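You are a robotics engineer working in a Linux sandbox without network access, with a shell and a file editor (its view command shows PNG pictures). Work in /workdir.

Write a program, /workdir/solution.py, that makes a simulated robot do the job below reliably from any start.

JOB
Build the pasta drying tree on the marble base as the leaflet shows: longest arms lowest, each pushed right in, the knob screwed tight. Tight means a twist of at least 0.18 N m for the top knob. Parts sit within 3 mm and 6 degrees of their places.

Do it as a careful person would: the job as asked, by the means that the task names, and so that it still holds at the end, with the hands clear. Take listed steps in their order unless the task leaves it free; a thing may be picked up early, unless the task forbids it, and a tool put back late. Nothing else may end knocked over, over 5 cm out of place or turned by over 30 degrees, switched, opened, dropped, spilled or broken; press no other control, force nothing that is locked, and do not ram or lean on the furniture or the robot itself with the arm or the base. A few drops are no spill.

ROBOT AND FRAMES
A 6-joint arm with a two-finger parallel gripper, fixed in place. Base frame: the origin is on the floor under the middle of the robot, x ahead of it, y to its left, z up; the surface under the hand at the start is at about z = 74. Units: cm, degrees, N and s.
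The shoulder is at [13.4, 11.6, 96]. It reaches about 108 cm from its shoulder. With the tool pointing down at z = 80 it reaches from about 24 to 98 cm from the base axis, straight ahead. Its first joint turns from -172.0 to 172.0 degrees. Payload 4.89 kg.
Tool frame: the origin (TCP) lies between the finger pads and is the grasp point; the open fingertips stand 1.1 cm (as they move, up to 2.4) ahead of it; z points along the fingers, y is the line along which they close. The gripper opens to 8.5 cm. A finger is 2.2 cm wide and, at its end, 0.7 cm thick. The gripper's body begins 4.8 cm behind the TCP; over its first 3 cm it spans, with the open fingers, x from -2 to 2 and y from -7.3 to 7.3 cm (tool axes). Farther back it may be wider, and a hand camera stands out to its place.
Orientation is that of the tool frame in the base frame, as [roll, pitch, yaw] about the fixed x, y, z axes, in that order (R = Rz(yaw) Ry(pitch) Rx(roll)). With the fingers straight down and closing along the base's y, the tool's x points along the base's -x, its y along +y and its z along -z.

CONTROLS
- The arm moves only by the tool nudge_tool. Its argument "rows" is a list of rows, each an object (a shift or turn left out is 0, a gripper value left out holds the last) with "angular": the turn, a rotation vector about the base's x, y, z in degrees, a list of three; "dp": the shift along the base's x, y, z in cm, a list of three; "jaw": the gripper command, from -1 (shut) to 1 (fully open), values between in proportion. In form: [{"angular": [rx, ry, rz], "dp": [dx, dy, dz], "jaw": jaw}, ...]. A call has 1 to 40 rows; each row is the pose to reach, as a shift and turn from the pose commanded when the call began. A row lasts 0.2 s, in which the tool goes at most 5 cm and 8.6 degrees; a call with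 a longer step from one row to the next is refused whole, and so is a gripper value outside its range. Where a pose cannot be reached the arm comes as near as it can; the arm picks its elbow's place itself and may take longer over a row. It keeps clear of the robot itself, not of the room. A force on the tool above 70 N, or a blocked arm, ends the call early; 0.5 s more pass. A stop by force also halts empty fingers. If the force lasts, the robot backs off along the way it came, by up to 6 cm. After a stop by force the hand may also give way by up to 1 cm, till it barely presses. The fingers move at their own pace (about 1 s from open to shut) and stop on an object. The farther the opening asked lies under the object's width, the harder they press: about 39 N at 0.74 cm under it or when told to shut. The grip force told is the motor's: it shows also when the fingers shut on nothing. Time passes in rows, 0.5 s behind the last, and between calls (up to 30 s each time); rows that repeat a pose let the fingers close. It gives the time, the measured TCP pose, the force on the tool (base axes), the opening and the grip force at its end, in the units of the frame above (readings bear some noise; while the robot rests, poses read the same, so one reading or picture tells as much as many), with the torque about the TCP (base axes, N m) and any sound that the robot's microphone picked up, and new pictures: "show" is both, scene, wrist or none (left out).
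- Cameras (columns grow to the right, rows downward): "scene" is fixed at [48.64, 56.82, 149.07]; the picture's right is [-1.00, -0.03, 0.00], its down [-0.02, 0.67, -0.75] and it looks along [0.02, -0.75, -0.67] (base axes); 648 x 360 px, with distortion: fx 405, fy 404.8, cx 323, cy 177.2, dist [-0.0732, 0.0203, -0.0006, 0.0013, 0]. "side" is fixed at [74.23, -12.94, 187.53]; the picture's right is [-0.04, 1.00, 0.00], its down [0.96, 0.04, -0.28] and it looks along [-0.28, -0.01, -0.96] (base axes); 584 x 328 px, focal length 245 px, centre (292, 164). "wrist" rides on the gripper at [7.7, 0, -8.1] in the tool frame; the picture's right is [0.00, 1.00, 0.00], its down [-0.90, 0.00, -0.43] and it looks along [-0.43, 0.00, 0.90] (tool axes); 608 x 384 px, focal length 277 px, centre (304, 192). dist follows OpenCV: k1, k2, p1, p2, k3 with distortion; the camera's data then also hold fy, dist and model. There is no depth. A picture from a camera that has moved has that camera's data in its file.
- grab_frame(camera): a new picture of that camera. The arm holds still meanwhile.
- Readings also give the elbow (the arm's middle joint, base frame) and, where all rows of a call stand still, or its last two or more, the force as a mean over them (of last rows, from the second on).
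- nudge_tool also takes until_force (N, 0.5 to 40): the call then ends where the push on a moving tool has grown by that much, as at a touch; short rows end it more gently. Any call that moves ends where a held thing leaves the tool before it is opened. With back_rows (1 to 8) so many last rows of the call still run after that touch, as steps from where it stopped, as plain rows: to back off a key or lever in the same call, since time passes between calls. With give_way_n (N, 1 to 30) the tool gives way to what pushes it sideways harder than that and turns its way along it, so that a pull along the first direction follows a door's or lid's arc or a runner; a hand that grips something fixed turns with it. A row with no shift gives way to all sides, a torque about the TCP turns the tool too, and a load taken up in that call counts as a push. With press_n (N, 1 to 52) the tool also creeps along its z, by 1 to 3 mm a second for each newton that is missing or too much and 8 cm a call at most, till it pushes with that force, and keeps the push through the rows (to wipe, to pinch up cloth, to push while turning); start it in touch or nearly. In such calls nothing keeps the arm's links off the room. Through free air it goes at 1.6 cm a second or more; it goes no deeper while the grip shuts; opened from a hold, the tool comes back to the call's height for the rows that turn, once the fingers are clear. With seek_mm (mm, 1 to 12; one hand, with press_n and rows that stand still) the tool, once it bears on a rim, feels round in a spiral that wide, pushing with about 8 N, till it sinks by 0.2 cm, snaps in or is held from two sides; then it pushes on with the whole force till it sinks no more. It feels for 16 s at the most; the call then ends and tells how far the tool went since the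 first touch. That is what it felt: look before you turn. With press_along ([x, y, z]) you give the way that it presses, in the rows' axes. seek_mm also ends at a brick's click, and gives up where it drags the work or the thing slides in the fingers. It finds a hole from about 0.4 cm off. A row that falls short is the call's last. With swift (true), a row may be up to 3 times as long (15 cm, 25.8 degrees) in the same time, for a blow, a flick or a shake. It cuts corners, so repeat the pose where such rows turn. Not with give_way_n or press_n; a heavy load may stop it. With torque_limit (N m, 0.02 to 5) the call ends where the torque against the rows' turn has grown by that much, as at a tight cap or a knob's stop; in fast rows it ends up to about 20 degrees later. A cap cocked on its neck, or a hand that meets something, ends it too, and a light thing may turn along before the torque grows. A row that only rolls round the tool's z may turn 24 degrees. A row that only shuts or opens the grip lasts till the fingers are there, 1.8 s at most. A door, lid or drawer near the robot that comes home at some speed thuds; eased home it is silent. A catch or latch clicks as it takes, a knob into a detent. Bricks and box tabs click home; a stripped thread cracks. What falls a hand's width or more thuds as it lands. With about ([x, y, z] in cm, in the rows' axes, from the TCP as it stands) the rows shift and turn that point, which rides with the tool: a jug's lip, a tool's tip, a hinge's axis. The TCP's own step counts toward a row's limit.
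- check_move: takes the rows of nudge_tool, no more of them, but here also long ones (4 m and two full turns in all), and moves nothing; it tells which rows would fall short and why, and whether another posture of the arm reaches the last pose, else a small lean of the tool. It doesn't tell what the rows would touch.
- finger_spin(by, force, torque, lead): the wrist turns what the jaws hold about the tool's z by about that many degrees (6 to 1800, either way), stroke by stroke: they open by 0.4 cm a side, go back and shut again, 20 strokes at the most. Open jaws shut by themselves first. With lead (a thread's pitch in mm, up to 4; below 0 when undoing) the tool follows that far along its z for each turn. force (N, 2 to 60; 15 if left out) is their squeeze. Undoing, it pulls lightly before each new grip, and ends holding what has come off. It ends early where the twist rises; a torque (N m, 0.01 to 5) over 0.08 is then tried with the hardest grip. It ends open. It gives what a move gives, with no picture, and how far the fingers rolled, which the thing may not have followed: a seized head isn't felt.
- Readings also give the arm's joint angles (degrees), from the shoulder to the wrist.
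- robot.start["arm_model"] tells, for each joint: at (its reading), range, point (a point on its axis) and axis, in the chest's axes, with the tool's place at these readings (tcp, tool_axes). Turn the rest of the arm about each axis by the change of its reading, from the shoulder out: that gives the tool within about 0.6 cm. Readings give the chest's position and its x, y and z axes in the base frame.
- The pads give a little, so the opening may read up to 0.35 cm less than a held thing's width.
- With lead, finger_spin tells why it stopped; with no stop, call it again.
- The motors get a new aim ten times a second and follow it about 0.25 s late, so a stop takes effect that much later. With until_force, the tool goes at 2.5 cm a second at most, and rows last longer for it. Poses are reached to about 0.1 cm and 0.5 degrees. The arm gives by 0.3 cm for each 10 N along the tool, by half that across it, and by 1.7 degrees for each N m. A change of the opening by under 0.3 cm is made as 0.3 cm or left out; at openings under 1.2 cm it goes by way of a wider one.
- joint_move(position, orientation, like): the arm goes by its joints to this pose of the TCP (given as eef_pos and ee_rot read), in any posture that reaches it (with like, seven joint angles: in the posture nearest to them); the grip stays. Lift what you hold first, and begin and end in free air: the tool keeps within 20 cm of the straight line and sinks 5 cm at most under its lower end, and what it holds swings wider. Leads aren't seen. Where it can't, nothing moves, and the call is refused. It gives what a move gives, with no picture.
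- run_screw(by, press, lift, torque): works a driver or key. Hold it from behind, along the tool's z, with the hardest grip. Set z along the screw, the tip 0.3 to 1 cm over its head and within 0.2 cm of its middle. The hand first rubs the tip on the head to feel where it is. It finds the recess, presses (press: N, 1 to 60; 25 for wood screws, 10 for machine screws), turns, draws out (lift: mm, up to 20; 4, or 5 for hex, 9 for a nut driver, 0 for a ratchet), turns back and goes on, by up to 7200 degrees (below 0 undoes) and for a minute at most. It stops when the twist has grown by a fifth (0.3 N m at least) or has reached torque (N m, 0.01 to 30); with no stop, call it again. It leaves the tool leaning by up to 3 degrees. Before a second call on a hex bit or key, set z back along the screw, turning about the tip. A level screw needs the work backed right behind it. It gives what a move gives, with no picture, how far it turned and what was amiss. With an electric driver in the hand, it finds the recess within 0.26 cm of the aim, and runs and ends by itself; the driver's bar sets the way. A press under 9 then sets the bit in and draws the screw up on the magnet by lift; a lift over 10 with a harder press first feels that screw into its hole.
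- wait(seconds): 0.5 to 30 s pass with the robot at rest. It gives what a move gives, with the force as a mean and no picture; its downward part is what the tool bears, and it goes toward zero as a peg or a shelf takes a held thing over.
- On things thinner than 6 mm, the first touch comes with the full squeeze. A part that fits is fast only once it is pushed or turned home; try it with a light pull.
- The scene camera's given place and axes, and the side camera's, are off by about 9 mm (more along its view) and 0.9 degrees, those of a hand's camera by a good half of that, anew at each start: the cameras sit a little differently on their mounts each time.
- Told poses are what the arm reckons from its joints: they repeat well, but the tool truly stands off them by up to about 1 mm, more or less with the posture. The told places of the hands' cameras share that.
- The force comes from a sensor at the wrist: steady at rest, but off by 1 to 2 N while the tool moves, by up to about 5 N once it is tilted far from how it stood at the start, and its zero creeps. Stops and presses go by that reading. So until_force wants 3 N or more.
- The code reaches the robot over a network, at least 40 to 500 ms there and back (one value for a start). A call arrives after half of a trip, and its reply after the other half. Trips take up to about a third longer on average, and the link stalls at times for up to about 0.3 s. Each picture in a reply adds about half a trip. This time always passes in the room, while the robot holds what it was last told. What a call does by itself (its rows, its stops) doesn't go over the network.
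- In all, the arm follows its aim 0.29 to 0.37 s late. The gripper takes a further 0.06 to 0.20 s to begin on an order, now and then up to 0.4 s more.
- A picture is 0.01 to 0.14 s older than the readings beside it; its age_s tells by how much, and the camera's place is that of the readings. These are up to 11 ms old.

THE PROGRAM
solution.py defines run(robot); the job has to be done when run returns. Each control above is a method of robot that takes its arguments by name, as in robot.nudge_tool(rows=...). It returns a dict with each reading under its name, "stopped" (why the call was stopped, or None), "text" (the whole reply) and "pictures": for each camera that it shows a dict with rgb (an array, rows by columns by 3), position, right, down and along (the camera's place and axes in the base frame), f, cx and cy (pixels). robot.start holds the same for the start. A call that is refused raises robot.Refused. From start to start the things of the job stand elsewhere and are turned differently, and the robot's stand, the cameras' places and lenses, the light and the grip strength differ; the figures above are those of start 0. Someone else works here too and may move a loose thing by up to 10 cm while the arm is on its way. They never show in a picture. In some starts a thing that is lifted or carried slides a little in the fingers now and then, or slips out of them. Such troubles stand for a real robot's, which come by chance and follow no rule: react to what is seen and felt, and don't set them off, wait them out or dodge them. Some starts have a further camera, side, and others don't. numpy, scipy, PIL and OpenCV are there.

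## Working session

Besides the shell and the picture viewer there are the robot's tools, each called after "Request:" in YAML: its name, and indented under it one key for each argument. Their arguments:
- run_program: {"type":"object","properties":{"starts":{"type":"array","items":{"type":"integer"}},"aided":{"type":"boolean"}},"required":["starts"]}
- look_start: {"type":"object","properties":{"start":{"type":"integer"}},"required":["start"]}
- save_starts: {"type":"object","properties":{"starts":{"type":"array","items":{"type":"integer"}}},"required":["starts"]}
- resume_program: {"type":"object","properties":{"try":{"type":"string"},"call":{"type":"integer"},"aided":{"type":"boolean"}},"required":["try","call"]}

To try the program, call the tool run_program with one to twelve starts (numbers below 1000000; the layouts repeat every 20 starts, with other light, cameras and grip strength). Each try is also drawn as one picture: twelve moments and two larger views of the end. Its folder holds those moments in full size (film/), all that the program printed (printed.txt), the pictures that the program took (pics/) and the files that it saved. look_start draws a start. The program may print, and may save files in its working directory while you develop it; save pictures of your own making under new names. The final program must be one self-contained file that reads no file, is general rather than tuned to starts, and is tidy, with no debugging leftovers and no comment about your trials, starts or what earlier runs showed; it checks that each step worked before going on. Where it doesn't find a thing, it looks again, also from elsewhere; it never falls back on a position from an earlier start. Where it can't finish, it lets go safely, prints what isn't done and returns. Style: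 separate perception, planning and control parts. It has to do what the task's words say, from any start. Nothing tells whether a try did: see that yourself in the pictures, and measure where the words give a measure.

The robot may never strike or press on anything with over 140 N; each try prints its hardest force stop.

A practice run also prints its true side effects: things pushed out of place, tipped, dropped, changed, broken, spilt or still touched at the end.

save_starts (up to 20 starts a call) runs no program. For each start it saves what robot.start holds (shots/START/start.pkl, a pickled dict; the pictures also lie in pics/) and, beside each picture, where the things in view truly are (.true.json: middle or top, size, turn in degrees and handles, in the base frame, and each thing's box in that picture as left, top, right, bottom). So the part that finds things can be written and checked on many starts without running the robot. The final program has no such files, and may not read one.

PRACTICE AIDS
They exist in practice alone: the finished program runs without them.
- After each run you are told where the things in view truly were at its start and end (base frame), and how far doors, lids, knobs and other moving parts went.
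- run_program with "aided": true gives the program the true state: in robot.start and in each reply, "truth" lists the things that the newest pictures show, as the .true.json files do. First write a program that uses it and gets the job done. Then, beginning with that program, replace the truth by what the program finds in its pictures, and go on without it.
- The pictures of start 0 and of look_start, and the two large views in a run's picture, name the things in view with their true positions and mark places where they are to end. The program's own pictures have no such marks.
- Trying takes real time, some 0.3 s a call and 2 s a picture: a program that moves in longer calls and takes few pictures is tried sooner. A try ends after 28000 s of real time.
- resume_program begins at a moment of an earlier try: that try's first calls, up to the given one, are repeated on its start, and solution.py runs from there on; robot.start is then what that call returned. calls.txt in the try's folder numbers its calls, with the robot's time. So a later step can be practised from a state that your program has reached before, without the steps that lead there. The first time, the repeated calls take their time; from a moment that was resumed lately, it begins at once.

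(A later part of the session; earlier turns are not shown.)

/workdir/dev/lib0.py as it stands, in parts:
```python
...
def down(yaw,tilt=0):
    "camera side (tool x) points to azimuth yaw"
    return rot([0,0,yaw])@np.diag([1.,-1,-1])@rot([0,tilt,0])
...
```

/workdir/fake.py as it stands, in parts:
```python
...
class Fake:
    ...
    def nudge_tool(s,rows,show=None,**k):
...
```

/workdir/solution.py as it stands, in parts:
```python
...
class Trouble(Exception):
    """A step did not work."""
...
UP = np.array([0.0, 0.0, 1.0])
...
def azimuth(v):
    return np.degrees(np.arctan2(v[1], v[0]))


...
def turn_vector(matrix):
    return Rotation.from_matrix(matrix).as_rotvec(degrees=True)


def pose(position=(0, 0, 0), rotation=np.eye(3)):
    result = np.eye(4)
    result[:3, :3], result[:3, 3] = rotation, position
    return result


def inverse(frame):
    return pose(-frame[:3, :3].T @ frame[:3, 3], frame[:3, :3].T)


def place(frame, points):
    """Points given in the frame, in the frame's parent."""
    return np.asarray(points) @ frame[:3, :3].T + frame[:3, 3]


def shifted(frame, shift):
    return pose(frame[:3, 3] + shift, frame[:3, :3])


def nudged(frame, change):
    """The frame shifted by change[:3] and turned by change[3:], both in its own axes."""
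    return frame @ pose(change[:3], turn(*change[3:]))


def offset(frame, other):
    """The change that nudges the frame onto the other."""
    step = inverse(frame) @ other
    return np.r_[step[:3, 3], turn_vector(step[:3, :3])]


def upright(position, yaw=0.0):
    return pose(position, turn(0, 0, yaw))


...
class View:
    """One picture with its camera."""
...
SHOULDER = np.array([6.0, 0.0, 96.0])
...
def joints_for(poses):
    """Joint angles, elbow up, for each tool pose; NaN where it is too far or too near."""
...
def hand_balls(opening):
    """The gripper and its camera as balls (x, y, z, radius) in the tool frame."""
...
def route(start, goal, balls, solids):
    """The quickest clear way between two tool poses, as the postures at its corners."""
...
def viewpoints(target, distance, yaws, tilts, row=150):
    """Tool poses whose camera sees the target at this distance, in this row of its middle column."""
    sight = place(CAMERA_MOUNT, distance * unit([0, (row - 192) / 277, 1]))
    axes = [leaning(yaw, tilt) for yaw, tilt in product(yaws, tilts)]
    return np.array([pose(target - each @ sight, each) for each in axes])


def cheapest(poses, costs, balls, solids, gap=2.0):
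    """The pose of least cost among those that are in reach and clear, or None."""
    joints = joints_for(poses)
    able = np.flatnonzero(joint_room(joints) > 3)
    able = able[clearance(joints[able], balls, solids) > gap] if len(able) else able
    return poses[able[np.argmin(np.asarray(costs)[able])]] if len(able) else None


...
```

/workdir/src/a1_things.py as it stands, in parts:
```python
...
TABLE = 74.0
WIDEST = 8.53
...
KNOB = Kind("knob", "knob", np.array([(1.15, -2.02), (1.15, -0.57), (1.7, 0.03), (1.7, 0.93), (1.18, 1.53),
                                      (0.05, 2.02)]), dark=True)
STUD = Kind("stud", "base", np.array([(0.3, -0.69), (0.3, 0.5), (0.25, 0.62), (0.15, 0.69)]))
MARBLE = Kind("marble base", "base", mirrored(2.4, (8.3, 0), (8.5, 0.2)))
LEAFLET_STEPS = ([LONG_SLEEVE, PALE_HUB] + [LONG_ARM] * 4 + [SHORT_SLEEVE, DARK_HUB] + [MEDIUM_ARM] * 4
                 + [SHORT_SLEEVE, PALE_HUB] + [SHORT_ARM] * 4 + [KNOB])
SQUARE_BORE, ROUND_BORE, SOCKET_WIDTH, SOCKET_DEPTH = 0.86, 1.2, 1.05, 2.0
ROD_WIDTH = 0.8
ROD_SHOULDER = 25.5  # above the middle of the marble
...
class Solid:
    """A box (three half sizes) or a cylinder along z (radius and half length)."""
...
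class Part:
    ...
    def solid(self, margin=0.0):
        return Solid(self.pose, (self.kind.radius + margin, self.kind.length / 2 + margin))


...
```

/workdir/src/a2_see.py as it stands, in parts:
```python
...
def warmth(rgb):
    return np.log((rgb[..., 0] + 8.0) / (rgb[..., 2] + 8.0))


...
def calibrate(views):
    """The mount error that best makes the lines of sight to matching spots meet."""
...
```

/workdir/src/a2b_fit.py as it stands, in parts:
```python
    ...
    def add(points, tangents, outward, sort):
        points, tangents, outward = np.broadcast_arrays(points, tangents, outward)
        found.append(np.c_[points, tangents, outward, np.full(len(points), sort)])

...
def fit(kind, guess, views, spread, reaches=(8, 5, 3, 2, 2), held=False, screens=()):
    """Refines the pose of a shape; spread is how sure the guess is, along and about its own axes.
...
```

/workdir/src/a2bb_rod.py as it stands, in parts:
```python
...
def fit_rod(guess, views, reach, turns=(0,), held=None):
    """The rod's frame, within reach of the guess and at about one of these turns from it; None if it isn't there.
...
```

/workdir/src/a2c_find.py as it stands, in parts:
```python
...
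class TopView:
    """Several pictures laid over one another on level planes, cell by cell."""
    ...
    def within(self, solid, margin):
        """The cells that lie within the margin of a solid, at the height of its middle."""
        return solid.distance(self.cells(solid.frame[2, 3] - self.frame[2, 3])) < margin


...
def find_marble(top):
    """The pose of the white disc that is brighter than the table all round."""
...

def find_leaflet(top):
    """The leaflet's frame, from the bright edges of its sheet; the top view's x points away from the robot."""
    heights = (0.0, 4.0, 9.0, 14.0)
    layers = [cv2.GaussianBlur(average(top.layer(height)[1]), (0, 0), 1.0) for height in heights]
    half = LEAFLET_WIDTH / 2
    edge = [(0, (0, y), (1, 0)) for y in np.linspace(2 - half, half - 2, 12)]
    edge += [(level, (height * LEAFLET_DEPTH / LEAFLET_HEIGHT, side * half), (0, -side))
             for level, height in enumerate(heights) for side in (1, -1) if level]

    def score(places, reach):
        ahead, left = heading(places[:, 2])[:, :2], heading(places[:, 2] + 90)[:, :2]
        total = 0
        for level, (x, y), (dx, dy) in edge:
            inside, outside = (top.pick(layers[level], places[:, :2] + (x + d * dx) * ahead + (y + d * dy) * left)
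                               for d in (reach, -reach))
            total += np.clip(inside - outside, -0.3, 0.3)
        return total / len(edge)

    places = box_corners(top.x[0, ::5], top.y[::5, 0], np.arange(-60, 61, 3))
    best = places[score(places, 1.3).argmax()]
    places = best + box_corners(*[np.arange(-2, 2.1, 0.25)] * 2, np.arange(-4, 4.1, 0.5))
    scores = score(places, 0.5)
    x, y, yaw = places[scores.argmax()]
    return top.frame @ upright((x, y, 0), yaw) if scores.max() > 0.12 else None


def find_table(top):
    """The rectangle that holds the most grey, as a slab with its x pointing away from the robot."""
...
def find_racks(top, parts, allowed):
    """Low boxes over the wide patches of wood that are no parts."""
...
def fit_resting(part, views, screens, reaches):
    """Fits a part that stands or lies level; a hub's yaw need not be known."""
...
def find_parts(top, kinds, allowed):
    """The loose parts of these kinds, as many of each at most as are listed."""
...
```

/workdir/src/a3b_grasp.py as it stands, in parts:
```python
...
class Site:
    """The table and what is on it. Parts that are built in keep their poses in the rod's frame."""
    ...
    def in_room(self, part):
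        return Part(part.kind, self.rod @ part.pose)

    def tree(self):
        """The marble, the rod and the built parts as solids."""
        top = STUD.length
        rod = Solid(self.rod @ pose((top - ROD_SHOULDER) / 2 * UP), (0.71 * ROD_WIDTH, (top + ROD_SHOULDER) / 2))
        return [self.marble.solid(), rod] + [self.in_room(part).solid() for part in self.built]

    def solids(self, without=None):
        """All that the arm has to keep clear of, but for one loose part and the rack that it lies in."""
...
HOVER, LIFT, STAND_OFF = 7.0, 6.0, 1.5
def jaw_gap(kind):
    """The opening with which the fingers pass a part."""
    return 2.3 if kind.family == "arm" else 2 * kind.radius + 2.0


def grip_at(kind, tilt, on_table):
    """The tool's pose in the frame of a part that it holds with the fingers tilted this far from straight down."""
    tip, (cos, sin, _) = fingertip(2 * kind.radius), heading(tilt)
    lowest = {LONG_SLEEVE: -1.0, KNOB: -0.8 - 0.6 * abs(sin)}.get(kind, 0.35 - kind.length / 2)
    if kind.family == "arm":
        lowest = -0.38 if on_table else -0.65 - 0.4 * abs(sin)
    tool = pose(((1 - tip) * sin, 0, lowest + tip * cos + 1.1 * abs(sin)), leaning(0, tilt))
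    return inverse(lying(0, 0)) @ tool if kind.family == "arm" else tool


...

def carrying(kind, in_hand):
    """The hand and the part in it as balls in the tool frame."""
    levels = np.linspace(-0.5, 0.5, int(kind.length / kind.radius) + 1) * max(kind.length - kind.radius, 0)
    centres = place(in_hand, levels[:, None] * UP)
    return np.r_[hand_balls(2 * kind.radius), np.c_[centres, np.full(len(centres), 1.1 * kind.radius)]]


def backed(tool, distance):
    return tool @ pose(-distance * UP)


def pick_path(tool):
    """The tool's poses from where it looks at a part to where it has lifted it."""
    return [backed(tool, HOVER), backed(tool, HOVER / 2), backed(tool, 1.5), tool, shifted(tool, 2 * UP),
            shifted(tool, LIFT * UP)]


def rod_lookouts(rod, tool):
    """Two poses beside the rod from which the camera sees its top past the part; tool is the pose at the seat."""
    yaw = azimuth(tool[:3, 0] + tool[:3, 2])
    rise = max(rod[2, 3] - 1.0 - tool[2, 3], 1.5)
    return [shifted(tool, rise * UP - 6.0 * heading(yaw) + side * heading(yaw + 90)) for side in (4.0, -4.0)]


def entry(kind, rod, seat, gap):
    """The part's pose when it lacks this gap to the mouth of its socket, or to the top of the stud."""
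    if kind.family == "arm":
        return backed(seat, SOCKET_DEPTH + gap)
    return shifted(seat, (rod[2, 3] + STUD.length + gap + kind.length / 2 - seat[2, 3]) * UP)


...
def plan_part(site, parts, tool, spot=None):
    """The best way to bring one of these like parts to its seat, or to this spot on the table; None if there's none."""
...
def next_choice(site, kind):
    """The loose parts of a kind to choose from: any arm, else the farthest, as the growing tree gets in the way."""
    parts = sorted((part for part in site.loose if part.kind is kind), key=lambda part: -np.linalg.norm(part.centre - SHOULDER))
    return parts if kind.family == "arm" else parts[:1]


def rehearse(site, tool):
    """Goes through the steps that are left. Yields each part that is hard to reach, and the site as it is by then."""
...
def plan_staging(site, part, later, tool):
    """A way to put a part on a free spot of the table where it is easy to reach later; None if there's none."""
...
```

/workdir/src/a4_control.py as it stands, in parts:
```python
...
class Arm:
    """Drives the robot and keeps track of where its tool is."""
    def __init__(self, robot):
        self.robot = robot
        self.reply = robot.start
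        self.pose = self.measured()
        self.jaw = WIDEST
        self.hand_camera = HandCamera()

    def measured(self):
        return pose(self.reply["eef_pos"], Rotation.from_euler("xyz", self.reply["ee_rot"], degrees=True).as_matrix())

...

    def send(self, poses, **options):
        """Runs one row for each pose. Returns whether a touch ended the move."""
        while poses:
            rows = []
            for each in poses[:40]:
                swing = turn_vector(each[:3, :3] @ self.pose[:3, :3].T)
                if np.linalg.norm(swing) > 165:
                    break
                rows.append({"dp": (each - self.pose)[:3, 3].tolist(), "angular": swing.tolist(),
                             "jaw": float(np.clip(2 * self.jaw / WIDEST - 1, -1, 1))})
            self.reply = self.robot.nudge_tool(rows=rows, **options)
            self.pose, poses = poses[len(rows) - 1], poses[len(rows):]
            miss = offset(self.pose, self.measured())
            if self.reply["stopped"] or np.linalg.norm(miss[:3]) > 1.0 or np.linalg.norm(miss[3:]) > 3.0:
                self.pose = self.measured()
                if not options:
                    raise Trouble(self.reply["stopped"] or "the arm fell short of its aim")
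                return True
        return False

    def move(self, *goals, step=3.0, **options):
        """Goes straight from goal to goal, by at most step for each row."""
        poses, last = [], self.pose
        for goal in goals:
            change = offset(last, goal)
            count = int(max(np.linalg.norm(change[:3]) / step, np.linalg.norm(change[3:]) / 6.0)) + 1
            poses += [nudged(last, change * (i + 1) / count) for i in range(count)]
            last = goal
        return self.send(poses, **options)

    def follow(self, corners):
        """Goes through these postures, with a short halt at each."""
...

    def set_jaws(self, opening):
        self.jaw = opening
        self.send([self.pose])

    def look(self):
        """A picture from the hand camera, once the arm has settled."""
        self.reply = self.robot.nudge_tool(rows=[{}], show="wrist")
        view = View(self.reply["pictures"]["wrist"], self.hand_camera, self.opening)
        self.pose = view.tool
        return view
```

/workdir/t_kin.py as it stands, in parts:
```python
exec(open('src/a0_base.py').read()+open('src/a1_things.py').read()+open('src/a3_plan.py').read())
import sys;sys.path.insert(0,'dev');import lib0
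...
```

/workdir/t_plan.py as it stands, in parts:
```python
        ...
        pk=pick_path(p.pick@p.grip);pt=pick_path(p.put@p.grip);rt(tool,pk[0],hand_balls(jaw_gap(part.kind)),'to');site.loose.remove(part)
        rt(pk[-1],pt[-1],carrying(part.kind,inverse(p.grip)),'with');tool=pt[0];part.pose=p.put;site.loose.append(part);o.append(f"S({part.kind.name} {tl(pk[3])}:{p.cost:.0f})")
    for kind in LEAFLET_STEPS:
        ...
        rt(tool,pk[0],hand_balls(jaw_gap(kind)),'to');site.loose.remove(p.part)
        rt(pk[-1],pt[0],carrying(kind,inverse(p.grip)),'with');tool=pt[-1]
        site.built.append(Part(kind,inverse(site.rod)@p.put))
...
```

```bash
cd /workdir && sed -i 's/lowest = -0.38 if on_table/lowest = -0.33 if on_table/' src/a3b_grasp.py && python - <<'E'
s=open('src/a4_control.py').read()
s=s.replace('''        self.pose = self.measured()
        self.jaw = WIDEST
''','''        self.pose, self.looks = self.measured(), 0  # as commanded, and the pictures since it was last in doubt
        self.jaw = WIDEST
''')
old=s[s.index('    def send('):s.index('    def move(')]
new='''    def resume(self):
        """Takes the pose over from the readings, after a call that chose its own end."""
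        self.pose, self.looks = self.measured(), 0

    def send(self, poses, **options):
        """Runs one row for each pose. Returns whether a touch ended the move."""
        while poses:
            rows = []
            for each in poses[:40]:
                swing = turn_vector(each[:3, :3] @ self.pose[:3, :3].T)
                if np.linalg.norm(swing) > 165:
                    break
                rows.append({"dp": (each - self.pose)[:3, 3].tolist(), "angular": swing.tolist(),
                             "jaw": float(np.clip(2 * self.jaw / WIDEST - 1, -1, 1))})
            self.reply = self.robot.nudge_tool(rows=rows, **options)
            self.pose, poses = poses[len(rows) - 1], poses[len(rows):]
            miss = offset(self.pose, self.measured())
            if self.reply["stopped"] or np.linalg.norm(miss[:3]) > 1.0 or np.linalg.norm(miss[3:]) > 3.0:
                self.resume()
                if not options:
                    raise Trouble(self.reply["stopped"] or "the arm fell short of its aim")
                return True
        return False

'''
s=s.replace(old,new)
s=s.replace('''        self.pose = view.tool
''','''        self.looks += 1
        self.pose = nudged(self.pose, offset(self.pose, view.tool) / min(self.looks, 5))
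''')
s=s.replace('''    def set_jaws(''','''    def seek(self, force):
        """Feels round for a hole straight below, and pushes what is held into it."""
        self.send([self.pose] * 2, press_n=force, press_along=[0, 0, -1], seek_mm=2)
        self.resume()

    def spin(self, degrees, torque):
        """Screws what lies between the fingers further down."""
        self.reply = self.robot.finger_spin(by=degrees, force=20, torque=torque, lead=THREAD_PITCH)
        self.jaw = self.opening
        self.resume()

    def set_jaws(''')
open('src/a4_control.py','w').write(s.rstrip()+'\n')
s=open('src/a1_things.py').read()
s=s.replace("ROD_WIDTH = 0.8","ROD_WIDTH, THREAD_PITCH = 0.8, 1.0  # the pitch in mm")
open('src/a1_things.py','w').write(s)
s=open('src/a2b_fit.py').read()
s+='''

def fit_held(kind, guess, views, screens=()):
    """The pose in the tool frame of a part that was gripped at the guess, and may have slid since."""
    tight = (0.05, 0.1, 0.3, 0.5, 0.2, 0.1) if kind.family == "arm" else (0.2, 0.2, 0.2, 0.2, 0.2, 6)
    found = fit(kind, guess, views, tight, held=True, screens=screens)
    if found.outer < 0.8:
        slid = fit(kind, guess, views, (0.5, 0.5, 0.5, 5, 5, 6), (24, 16, 12, 8, 5, 3, 2, 2), True, screens)
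        if slid.outer > found.outer + 0.1:
            return slid
    return found
'''
open('src/a2b_fit.py','w').write(s)
E
cat > src/a5_job.py <<'E'


# ======================================================================================
# The job
# ======================================================================================

class Builder:
    """Builds the tree step by step."""

    def __init__(self, robot):
        self.arm = Arm(robot)
        self.site = None
        self.held = None  # the part in the hand, with its pose in the tool frame
        self.surveys = 0
        camera = robot.start["pictures"]["scene"]
        eye, sight = np.array(camera["position"]), np.array(camera["along"])
        middle = eye + sight * (TABLE - eye[2]) / sight[2]
        self.area = upright(middle, azimuth(middle - SHOULDER))  # the fixed camera is aimed at the table

    def go(self, goal, solids=None):
        """Takes the tool to a pose by a clear way."""
        arm = self.arm
        balls = carrying(self.held) if self.held else np.r_[hand_balls(arm.opening), hand_balls(arm.jaw)]
        arm.follow(route(arm.pose, goal, balls, solids or self.site.solids()))

    # ---- Looking round ----

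    def airspace(self, height):
        """The room below this height over the table, where anything may stand."""
        return Solid(upright(SHOULDER * (1, 1, 0) + 140 * self.area[:3, 0], azimuth(self.area[:3, 0])), (100, 200, height))

    def overview(self):
        """Pictures of the whole table from above, each time from other places."""
        self.surveys += 1
        self.arm.jaw = WIDEST
        balls, high = hand_balls(WIDEST), [self.airspace(103)]
        tilts, yaws = np.arange(-20, 56, 5), np.arange(0, 360, 10)
        side = np.sign(place(inverse(self.area), self.arm.pose[:3, 3])[1])
        views = []
        for i, along in enumerate((48, 36, 22, 8, -8, -22, -36, -48)):
            spot = place(self.area, (14 if (i + self.surveys) % 2 else -8, side * along, 0))
            poses = viewpoints(spot, 50, yaws, tilts)
            costs = np.abs(np.tile(tilts, len(yaws)) - 17) + 0.15 * np.abs(joints_for(poses)[:, 5] + 100 * side * np.sign(along))
            goal = cheapest(poses, costs, balls, high)
            if goal is not None:
                self.go(goal, self.site.solids() + high * bool(views) if self.site else high)
                views.append(self.arm.look())
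        return views

    def close_ups(self, shoulder):
        """Pictures of the top of the rod from all round."""
        views, balls = [], hand_balls(WIDEST)
        for yaw in azimuth(SHOULDER - shoulder) + np.arange(135, -141, -55):
            goal = cheapest(viewpoints(shoulder, 10, [yaw], [-20], 110), [0], balls, [self.airspace(103)], -1.5)
            if goal is not None:
                self.go(goal, [self.airspace(101)])
                views.append(self.arm.look())
        self.arm.move(shifted(self.arm.pose, 4 * UP))
        return views

    def explore(self):
        """Calibrates the hand camera and finds the table, the leaflet, the rod and the parts."""
        arm, views = self.arm, []
        arm.move(shifted(arm.pose, (TABLE + 40 - arm.pose[2, 3]) * UP))
        for _ in range(3):
            wide = self.overview()
            views += wide
            arm.hand_camera.cast = float(np.median([warmth(view.smooth[60:230:4, 200:400:4]) for view in wide]))
            arm.hand_camera.error = calibrate(views)
            top = TopView(wide, self.area, (50, 85))
            table, leaflet, marble = find_table(top), find_leaflet(top), find_marble(top)
            if leaflet is None or marble is None:
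                continue
            close = self.close_ups(fit_marble(marble, wide).pose[:3, 3] + ROD_SHOULDER * UP)
            arm.hand_camera.error = calibrate(views + close)
            guess = fit_marble(marble, wide + close).pose @ pose(ROD_SHOULDER * UP)
            rod = fit_rod(guess, close, 0.5, range(0, 90, 5))
            if rod is not None:
                self.site = Site(table, leaflet, rod)
                self.area = shifted(table.frame, table.half[2] * UP)
                return self.take_stock(wide + close)
        raise Trouble("the marble base with its rod, or the leaflet, was not found")

    def take_stock(self, views):
        """Finds the parts that are still loose, with a second look from elsewhere if any is missing."""
        site, kinds = self.site, LEAFLET_STEPS[len(self.site.built):]
        for again in (False, True):
            views = views + self.overview() if again else views
            top = TopView(views, self.area, np.add(site.table.half[:2], 4), site.screens())
            allowed = top.within(Solid(self.area, site.table.half), -1.0)
            site.loose = find_parts(top, kinds, allowed)
            site.racks = find_racks(top, site.loose, allowed)
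            if len(site.loose) == len(kinds):
                break

    # ---- Taking and leaving parts ----

    def take(self, plan, replan):
        """Looks at the part from close by, grips it and lifts it. Returns the plan that it came to."""
        arm, part = self.arm, plan.part
        arm.jaw = jaw_gap(part.kind)
        for _ in range(3):
            self.go(pick_path(plan.pick @ plan.grip)[0])
            found = fit_resting(part, [arm.look()], self.site.screens(), (10, 6, 4, 2, 2))
            if found.outer < 0.6:
                raise Trouble(f"the {part.kind.name} is not where it was")
            change = offset(part.pose, found.pose)
            plan.pick, part.pose = found.pose @ inverse(part.pose) @ plan.pick, found.pose
            if np.linalg.norm(change[:3]) < 0.8 and np.linalg.norm(change[3:]) < 4:
                break
            plan = replan(part)
            if plan is None:
                raise Trouble(f"the {part.kind.name} is out of reach")
        path = pick_path(plan.pick @ plan.grip)
        arm.move(path[1])
        if arm.move(path[3], step=0.5, until_force=7):
            arm.move(path[0])
            raise Trouble(f"the fingers met something on their way to the {part.kind.name}")
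        arm.set_jaws(0)
        self.held = Part(part.kind, inverse(plan.grip))
        self.site.loose.remove(part)
        self.check_grip()
        arm.move(path[4], path[5], step=1.5)
        return plan

    def check_grip(self):
        kind = self.held.kind
        if not 1.3 * kind.radius < self.arm.opening < 2 * kind.radius + 0.3:
            self.held = None
            raise Trouble(f"the {kind.name} is not in the hand")

    def release(self):
        """Opens the fingers and draws them back. Returns the part as it was left."""
        arm, held = self.arm, self.held
        left = Part(held.kind, arm.pose @ held.pose)
        arm.set_jaws(jaw_gap(held.kind))
        self.held = None
        arm.move(backed(arm.pose, 2), backed(arm.pose, HOVER), step=1.5)
        return left

    def measure_held(self, views):
        self.check_grip()
        found = fit_held(self.held.kind, self.held.pose, views)
        if found.outer > 0.4:
            self.held.pose = found.pose

    def tool_for(self, frame):
        """The tool's pose that brings the held part to this pose."""
        return frame @ inverse(self.held.pose)

    def stage(self, part, later):
        """Moves a part to where it will be within reach."""
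        site, arm = self.site, self.arm
        plan = plan_staging(site, part, later, arm.pose)
        if plan is None:
            return
        plan = self.take(plan, lambda seen: plan_staging(site, seen, later, arm.pose))
        self.go(shifted(self.tool_for(plan.put), LIFT * UP))
        self.measure_held([arm.look()])
        arm.move(shifted(self.tool_for(plan.put), 0.8 * UP))
        arm.move(shifted(self.tool_for(plan.put), -0.1 * UP), step=0.1, until_force=4)
        self.release()
        part.pose = plan.put
        site.loose.append(part)

    # ---- Building parts in ----

    def over_stud(self, seat):
        """Measures the rod and the held part against each other and sets the part over the stud; seat is in the rod's frame."""
        site, arm, kind = self.site, self.arm, self.held.kind
        views = []
        for lookout in rod_lookouts(site.rod, self.tool_for(site.rod @ seat)):
            self.go(lookout)
            views.append(arm.look())
        self.measure_held(views)
        rod = fit_rod(site.rod, views, 0.5, held=self.held.solid(0.1))
        if rod is None:
            raise Trouble("the rod is not where it was")
        site.rod = rod
        above = self.tool_for(entry(kind, rod, rod @ seat, STAND_OFF))
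        arm.move(shifted(arm.pose, (above - arm.pose)[2, 3] * UP), above, above)
        arm.move(self.tool_for(entry(kind, rod, rod @ seat, 0.4)))

    def thread(self, seat):
        """Slides the held sleeve or hub down the rod."""
        site, arm, kind = self.site, self.arm, self.held.kind
        self.over_stud(seat)
        start, end = arm.pose, self.tool_for(site.rod @ seat)
        through = shifted(start, -(STUD.length + 1.2) * UP)
        if arm.move(through, step=0.12, until_force=4):
            arm.seek(8)
            if arm.pose[2, 3] > through[2, 3] + 0.4:
                raise Trouble(f"the {kind.name} does not go onto the rod")
        here = arm.pose
        arm.move(shifted(here, (end[2, 3] + 0.5 - here[2, 3]) * UP), step=0.5, until_force=9)
        arm.move(shifted(here, (end[2, 3] - 0.4 - here[2, 3]) * UP), step=0.08, until_force=4)
        if arm.pose[2, 3] > end[2, 3] + 0.3:
            raise Trouble(f"the {kind.name} sticks on the rod")
        self.release()
        found = fit(kind, site.rod @ seat, [arm.look()], (0.05, 0.05, 0.1, 0.1, 0.1, 3), screens=site.tree()[1:2])
        site.built.append(Part(kind, seat @ upright(0, offset(site.rod @ seat, found.pose)[5])))

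    def push_in(self, seat):
        """Pushes the held arm into its socket."""
        site, arm, kind = self.site, self.arm, self.held.kind
        hub = [part for part in site.built if part.kind.family == "hub"][-1]
        socket = inverse(hub.pose) @ seat
        self.go(self.tool_for(entry(kind, site.rod, site.rod @ seat, STAND_OFF)))
        for x, y in (0, 0), (0, 0), (0.2, 0), (-0.2, 0), (0, 0.2), (0, -0.2):
            view = arm.look()
            self.measure_held([view])
            screens = [site.in_room(part).solid(0.05) for part in site.built if part is not hub]
            screens += [site.tree()[1], Part(kind, view.tool @ self.held.pose).solid(0.1)]
            found = fit(hub.kind, site.rod @ hub.pose, [view], (0.08, 0.08, 0.08, 0.2, 0.2, 2), screens=screens)
            aim = found.pose @ socket @ pose((x, y, 0))
            arm.move(self.tool_for(entry(kind, site.rod, aim, 0.4)))
            arm.move(self.tool_for(backed(aim, -0.5)), step=0.1, until_force=3)
            if offset(aim, arm.pose @ self.held.pose)[2] > -0.3:
                self.release()
                arm.look()
                site.built.append(Part(kind, seat))
                return
            arm.move(self.tool_for(entry(kind, site.rod, aim, STAND_OFF)), step=0.5)
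        raise Trouble(f"the {kind.name} does not go into its socket")

    def screw_on(self, seat):
        """Sets the knob on the stud and screws it tight."""
        site, arm = self.site, self.arm
        self.over_stud(seat)
        arm.move(shifted(arm.pose, -1.2 * UP), step=0.08, until_force=4)
        arm.look()
        for _ in range(4):
            arm.spin(1800, 0.25)
            arm.look()
        self.release()
        arm.look()
        site.built.append(Part(KNOB, seat))

    def step(self, kind):
        """Fetches a part of this kind and builds it in."""
        site, arm = self.site, self.arm
        parts = next_choice(site, kind)
        plan = parts and plan_part(site, parts, arm.pose)
        if not plan:
            raise Trouble(f"no {kind.name} was found within reach")
        plan = self.take(plan, lambda seen: plan_part(site, [seen], arm.pose))
        build_in = self.push_in if kind.family == "arm" else self.screw_on if kind is KNOB else self.thread
        build_in(inverse(site.rod) @ plan.put)

    def build(self):
        self.explore()
        for part, later in rehearse(self.site, self.arm.pose):
            self.stage(part, later)
        for kind in LEAFLET_STEPS:
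            self.step(kind)


def run(robot):
    Builder(robot).build()
E
python - <<'E'
s=open('/workdir/src/a3b_grasp.py').read()
s=s.replace('''def carrying(kind, in_hand):
    """The hand and the part in it as balls in the tool frame."""
''','''def carrying(held):
    """The hand and the part in it as balls in the tool frame."""
    kind = held.kind
''').replace("place(in_hand, levels","place(held.pose, levels")
open('/workdir/src/a3b_grasp.py','w').write(s)
s=open('/workdir/src/a2c_find.py').read()
s=s.replace('''def find_leaflet(''','''def fit_marble(guess, views):
    return fit(MARBLE, guess, views, (1, 1, 0.05, 0.1, 0.1, 0.1))


def find_leaflet(''')
open('/workdir/src/a2c_find.py','w').write(s)
E
sed -i 's/carrying(part.kind,inverse(p.grip))/carrying(Part(part.kind,inverse(p.grip)))/; s/carrying(kind,inverse(p.grip))/carrying(Part(kind,inverse(p.grip)))/' t_plan.py
cat > dev/rec.py <<'E'


# ---------------- development harness ----------------
import pickle, time, sys, traceback
np.set_printoptions(precision=3, suppress=True, linewidth=170)
_REC = None
def _plain(x):
    if isinstance(x, Kind): return x.name
    if isinstance(x, Part): return ('Part', x.kind.name, x.pose.copy())
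    if isinstance(x, Solid): return ('Solid', x.frame, tuple(x.half))
    if isinstance(x, Fit): return ('Fit', x.pose, x.support)
    if isinstance(x, Plan): return ('Plan', _plain(x.part), x.pick, x.grip, x.put, x.cost)
    if isinstance(x, View): return ('View', x.call)
    if isinstance(x, Site): return dict(table=_plain(x.table), leaflet=x.leaflet, rod=x.rod, loose=_plain(x.loose), racks=_plain(x.racks), built=_plain(x.built))
    if isinstance(x, (list, tuple)): return [_plain(y) for y in x]
    if isinstance(x, dict): return {k: _plain(y) for k, y in x.items()}
    return x if isinstance(x, (np.ndarray, float, int, str, bool, np.generic, type(None))) else None
class Rec:
    def __init__(s, robot):
        s.r = robot; s.start = robot.start; s.Refused = robot.Refused; s.log = [('start', {}, robot.start)]; s.notes = []; s.depth = 0
    def __getattr__(s, name):
        f = getattr(s.r, name)
        def call(**kw):
            try: r = f(**kw)
            except Exception as e:
                s.log.append((name, kw, {'refused': str(e)})); raise
            s.log.append((name, kw, r)); return r
        return call
    def save(s): pickle.dump(s.log, open('log.pkl', 'wb')); pickle.dump(s.notes, open('notes.pkl', 'wb'))
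def _trace(name):
    f = globals()[name]
    def g(*a, **k):
        args = _plain(a), _plain(k); _REC.depth += 1
        try: r = f(*a, **k)
        finally: _REC.depth -= 1
        if not _REC.depth: _REC.notes.append((len(_REC.log) - 1, name, args, _plain(r)))
        return r
    globals()[name] = g
def _method(name):
    f = getattr(Builder, name)
    def g(self, *a, **k):
        _REC.notes.append((len(_REC.log) - 1, '>' + name, _plain(a), dict(site=_plain(self.site), held=_plain(self.held), pose=self.arm.pose, jaw=self.arm.jaw, area=self.area, cam=(self.arm.hand_camera.error, self.arm.hand_camera.cast))))
        try: return f(self, *a, **k)
        except Trouble as e:
            if not hasattr(e, 'noted'): e.noted = 1; _REC.notes.append((len(_REC.log) - 1, '!' + name, str(e), None))
            raise
    setattr(Builder, name, g)
_init = View.__init__
def _view(s, *a): _init(s, *a); s.call = len(_REC.log) - 1
View.__init__ = _view
for _n in ('fit', 'fit_held', 'fit_rod', 'fit_resting', 'find_parts', 'plan_part', 'plan_staging', 'calibrate', 'find_marble', 'find_leaflet'): _trace(_n)
for _n in ('explore', 'take_stock', 'take', 'stage', 'thread', 'push_in', 'screw_on', 'step', 'recover', 'inspect', 'finish'):
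    if hasattr(Builder, _n): _method(_n)
_run = run
def run(robot):
    global _REC
    _REC = robot = Rec(robot)
    try: (globals().get('experiment') or _run)(robot)
    except Exception: print(traceback.format_exc()[-500:])
    finally: robot.save()
E
cat > mk.sh <<'E'
#!/bin/bash
cd /workdir; if [ "$1" = final ]; then cat src/a*.py > solution.py; else cat src/a*.py dev/rec.py "$@" > solution.py; fi; python -m pyflakes solution.py 2>/dev/null; python -c "import ast;ast.parse(open('solution.py').read())"
E
chmod +x mk.sh; ./mk.sh
```

```text
(no output)
```

Request:
run_program:
  starts: [0,4,7]
  aided: true

```text
start 0: the program ran to its end; ended at 103 s after 33 calls; force stops 0; side effects: none; picture: runs/016_start0/film.png
truly, at the start (base frame, cm): marble base middle [57.3, -23.8, 88.0], turned -136.0 degrees; long sleeve middle [15.4, -61.5, 79.0], turned -179.0 degrees; pale hub middle [75.7, -11.9, 75.2], turned 151.0 degrees; long arm middle [77.2, 9.7, 76.1], turned -60.0 degrees; long arm middle [28.3, -35.0, 76.1], turned -18.0 degrees; long arm middle [66.1, 3.3, 76.1], turned -60.0 degrees; long arm middle [26.3, -41.1, 76.1], turned -18.0 degrees; short sleeve middle [23.6, -58.0, 75.8], turned 81.0 degrees; dark hub middle [51.0, -9.3, 75.2], turned -33.0 degrees; medium arm middle [71.6, 6.5, 76.1], turned -60.0 degrees; medium arm middle [24.3, -47.1, 76.1], turned -18.0 degrees; medium arm middle [29.4, -32.0, 76.1], turned -18.0 degrees; medium arm middle [68.9, 4.9, 76.1], turned -60.0 degrees; short sleeve middle [62.0, -40.6, 75.8], turned 151.0 degrees; pale hub middle [94.3, -18.7, 75.2], turned -37.0 degrees; short arm middle [63.3, 1.7, 76.1], turned -60.0 degrees
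truly, at the end (base frame, cm): marble base middle [57.3, -23.8, 88.0], turned -136.0 degrees; long sleeve middle [15.4, -61.5, 79.0], turned -179.0 degrees; pale hub middle [75.7, -11.9, 75.2], turned 151.0 degrees; long arm middle [77.2, 9.7, 76.1], turned -60.0 degrees; long arm middle [28.3, -35.0, 76.1], turned -18.0 degrees; long arm middle [66.1, 3.3, 76.1], turned -60.0 degrees; long arm middle [26.3, -41.1, 76.1], turned -18.0 degrees; short sleeve middle [23.6, -58.0, 75.8], turned 81.0 degrees; dark hub middle [51.0, -9.3, 75.2], turned -33.0 degrees; medium arm middle [71.6, 6.5, 76.1], turned -60.0 degrees; medium arm middle [24.3, -47.1, 76.1], turned -18.0 degrees; medium arm middle [29.4, -32.0, 76.1], turned -18.0 degrees; medium arm middle [68.9, 4.9, 76.1], turned -60.0 degrees; short sleeve middle [62.0, -40.6, 75.8], turned 151.0 degrees; pale hub middle [94.3, -18.7, 75.2], turned -37.0 degrees; short arm middle [63.3, 1.7, 76.1], turned -60.0 degrees
)
    ~~~~~~~^^^^^^^^^^^^^^^^^^^^^^^^^^^^^^^^^^^^^
  File "solution.py", line 1275, in go
    arm.follow(route(arm.pose, goal, balls, solids or self.site.solids()))
    ~~~~~~~~~~^^^^^^^^^^^^^^^^^^^^^^^^^^^^^^^^^^^^^^^^^^^^^^^^^^^^^^^^^^^^
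  File "solution.py", line 1228, in follow
    self.send(poses[1:])
    ~~~~~~~~~^^^^^^^^^^^
  File "solution.py", line 1202, in send
    raise Trouble(self.reply["stopped"] or "the arm fell short of its aim")
<run_path>.Trouble: the arm fell short of its aim

start 4: the program ran to its end; ended at 414 s after 167 calls; force stops 0; side effects: wh pt long3 is still touched; picture: runs/016_start4/film.png
truly, at the start (base frame, cm): marble base middle [49.9, -26.9, 88.0], turned -123.0 degrees; long sleeve middle [37.1, -36.7, 79.0], turned 55.0 degrees; pale hub middle [56.3, -9.6, 75.2], turned 27.0 degrees; long arm middle [71.2, 9.0, 76.1], turned -47.0 degrees; long arm middle [26.7, -45.6, 76.1], turned -35.0 degrees; long arm middle [61.8, 0.3, 76.1], turned -47.0 degrees; long arm middle [23.0, -50.8, 76.1], turned -35.0 degrees; short sleeve middle [4.7, -53.2, 75.8], turned 134.0 degrees; dark hub middle [83.1, 1.9, 75.2], turned -174.0 degrees; medium arm middle [66.5, 4.7, 76.1], turned -47.0 degrees; medium arm middle [19.4, -56.1, 76.1], turned -35.0 degrees; medium arm middle [28.6, -43.0, 76.1], turned -35.0 degrees; medium arm middle [64.1, 2.5, 76.1], turned -47.0 degrees; short sleeve middle [30.8, -29.6, 75.8], turned -151.0 degrees; pale hub middle [76.2, 15.5, 75.2], turned -34.0 degrees; short arm middle [59.4, -1.8, 76.1], turned -47.0 degrees
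truly, at the end (base frame, cm): marble base middle [49.9, -26.9, 88.0], turned -123.0 degrees; long sleeve middle [49.9, -27.0, 81.4], turned 59.0 degrees; pale hub middle [56.3, -9.6, 75.2], turned 27.0 degrees; long arm middle [58.6, -25.2, 87.3], turned 11.0 degrees; long arm middle [48.2, -18.3, 87.4], turned 101.0 degrees; long arm middle [51.6, -35.6, 87.4], turned -79.0 degrees; long arm middle [37.2, -29.2, 87.3], turned -169.0 degrees; short sleeve middle [4.7, -53.2, 75.8], turned 134.0 degrees; dark hub middle [83.1, 1.9, 75.2], turned -174.0 degrees; medium arm middle [66.4, 4.6, 76.1], turned -47.0 degrees; medium arm middle [19.3, -56.1, 76.1], turned -35.0 degrees; medium arm middle [28.5, -43.1, 76.1], turned -35.0 degrees; medium arm middle [64.0, 2.4, 76.1], turned -47.0 degrees; short sleeve middle [30.8, -29.6, 75.8], turned -151.0 degrees; pale hub middle [49.9, -26.9, 87.6], turned 12.0 degrees; short arm middle [59.3, -1.9, 76.1], turned -47.0 degrees
 "solution.py", line 1553, in g
    try: return f(self, *a, **k)
                ~^^^^^^^^^^^^^^^
  File "solution.py", line 1499, in step
    build_in(inverse(site.rod) @ plan.put)
    ~~~~~~~~^^^^^^^^^^^^^^^^^^^^^^^^^^^^^^
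  File "solution.py", line 1553, in g
    try: return f(self, *a, **k)
                ~^^^^^^^^^^^^^^^
  File "solution.py", line 1475, in push_in
    raise Trouble(f"the {kind.name} does not go into its socket")
<run_path>.Trouble: the long arm does not go into its socket

start 7: the program ran to its end; ended at 309 s after 125 calls; force stops 0; side effects: none; picture: runs/016_start7/film.png
truly, at the start (base frame, cm): marble base middle [49.6, -38.1, 88.0], turned 33.0 degrees; long sleeve middle [30.0, -75.1, 79.0], turned 71.0 degrees; pale hub middle [68.7, -23.8, 75.2], turned -95.0 degrees; long arm middle [83.3, -3.1, 76.1], turned -37.0 degrees; long arm middle [32.6, -48.2, 76.1], turned -40.0 degrees; long arm middle [75.5, -13.2, 76.1], turned -37.0 degrees; long arm middle [28.6, -53.2, 76.1], turned -40.0 degrees; short sleeve middle [35.9, -65.6, 75.8], turned -156.0 degrees; dark hub middle [68.3, -50.0, 75.2], turned 41.0 degrees; medium arm middle [79.4, -8.2, 76.1], turned -37.0 degrees; medium arm middle [24.5, -58.1, 76.1], turned -40.0 degrees; medium arm middle [34.7, -45.8, 76.1], turned -40.0 degrees; medium arm middle [77.5, -10.7, 76.1], turned -37.0 degrees; short sleeve middle [17.4, -63.5, 75.8], turned 151.0 degrees; pale hub middle [82.2, -43.1, 75.2], turned 46.0 degrees; short arm middle [73.6, -15.8, 76.1], turned -37.0 degrees
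truly, at the end (base frame, cm): marble base middle [49.6, -38.1, 88.0], turned 33.0 degrees; long sleeve middle [49.7, -38.0, 81.4], turned 128.0 degrees; pale hub middle [68.7, -23.8, 75.2], turned -95.0 degrees; long arm middle [51.5, -29.4, 87.4], turned -102.0 degrees; long arm middle [58.3, -39.7, 87.4], turned -11.0 degrees; long arm middle [41.1, -36.2, 87.3], turned 168.0 degrees; long arm middle [47.8, -46.6, 87.4], turned -102.0 degrees; short sleeve middle [35.9, -65.6, 75.8], turned -156.0 degrees; dark hub middle [68.3, -50.0, 75.2], turned 41.0 degrees; medium arm middle [79.4, -8.2, 76.1], turned -37.0 degrees; medium arm middle [24.4, -58.1, 76.1], turned -40.0 degrees; medium arm middle [34.6, -45.8, 76.1], turned -40.0 degrees; medium arm middle [77.4, -10.7, 76.1], turned -37.0 degrees; short sleeve middle [17.4, -63.5, 75.8], turned 151.0 degrees; pale hub middle [49.7, -38.0, 87.6], turned 168.0 degrees; short arm middle [73.5, -15.8, 76.1], turned -37.0 degrees
~~~~~~~~^^^^^^
  File "solution.py", line 1553, in g
    try: return f(self, *a, **k)
                ~^^^^^^^^^^^^^^^
  File "solution.py", line 1497, in step
    plan = self.take(plan, lambda seen: plan_part(site, [seen], arm.pose))
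  File "solution.py", line 1553, in g
    try: return f(self, *a, **k)
                ~^^^^^^^^^^^^^^^
  File "solution.py", line 1357, in take
    raise Trouble(f"the {part.kind.name} is not where it was")
<run_path>.Trouble: the short sleeve is not where it was
```

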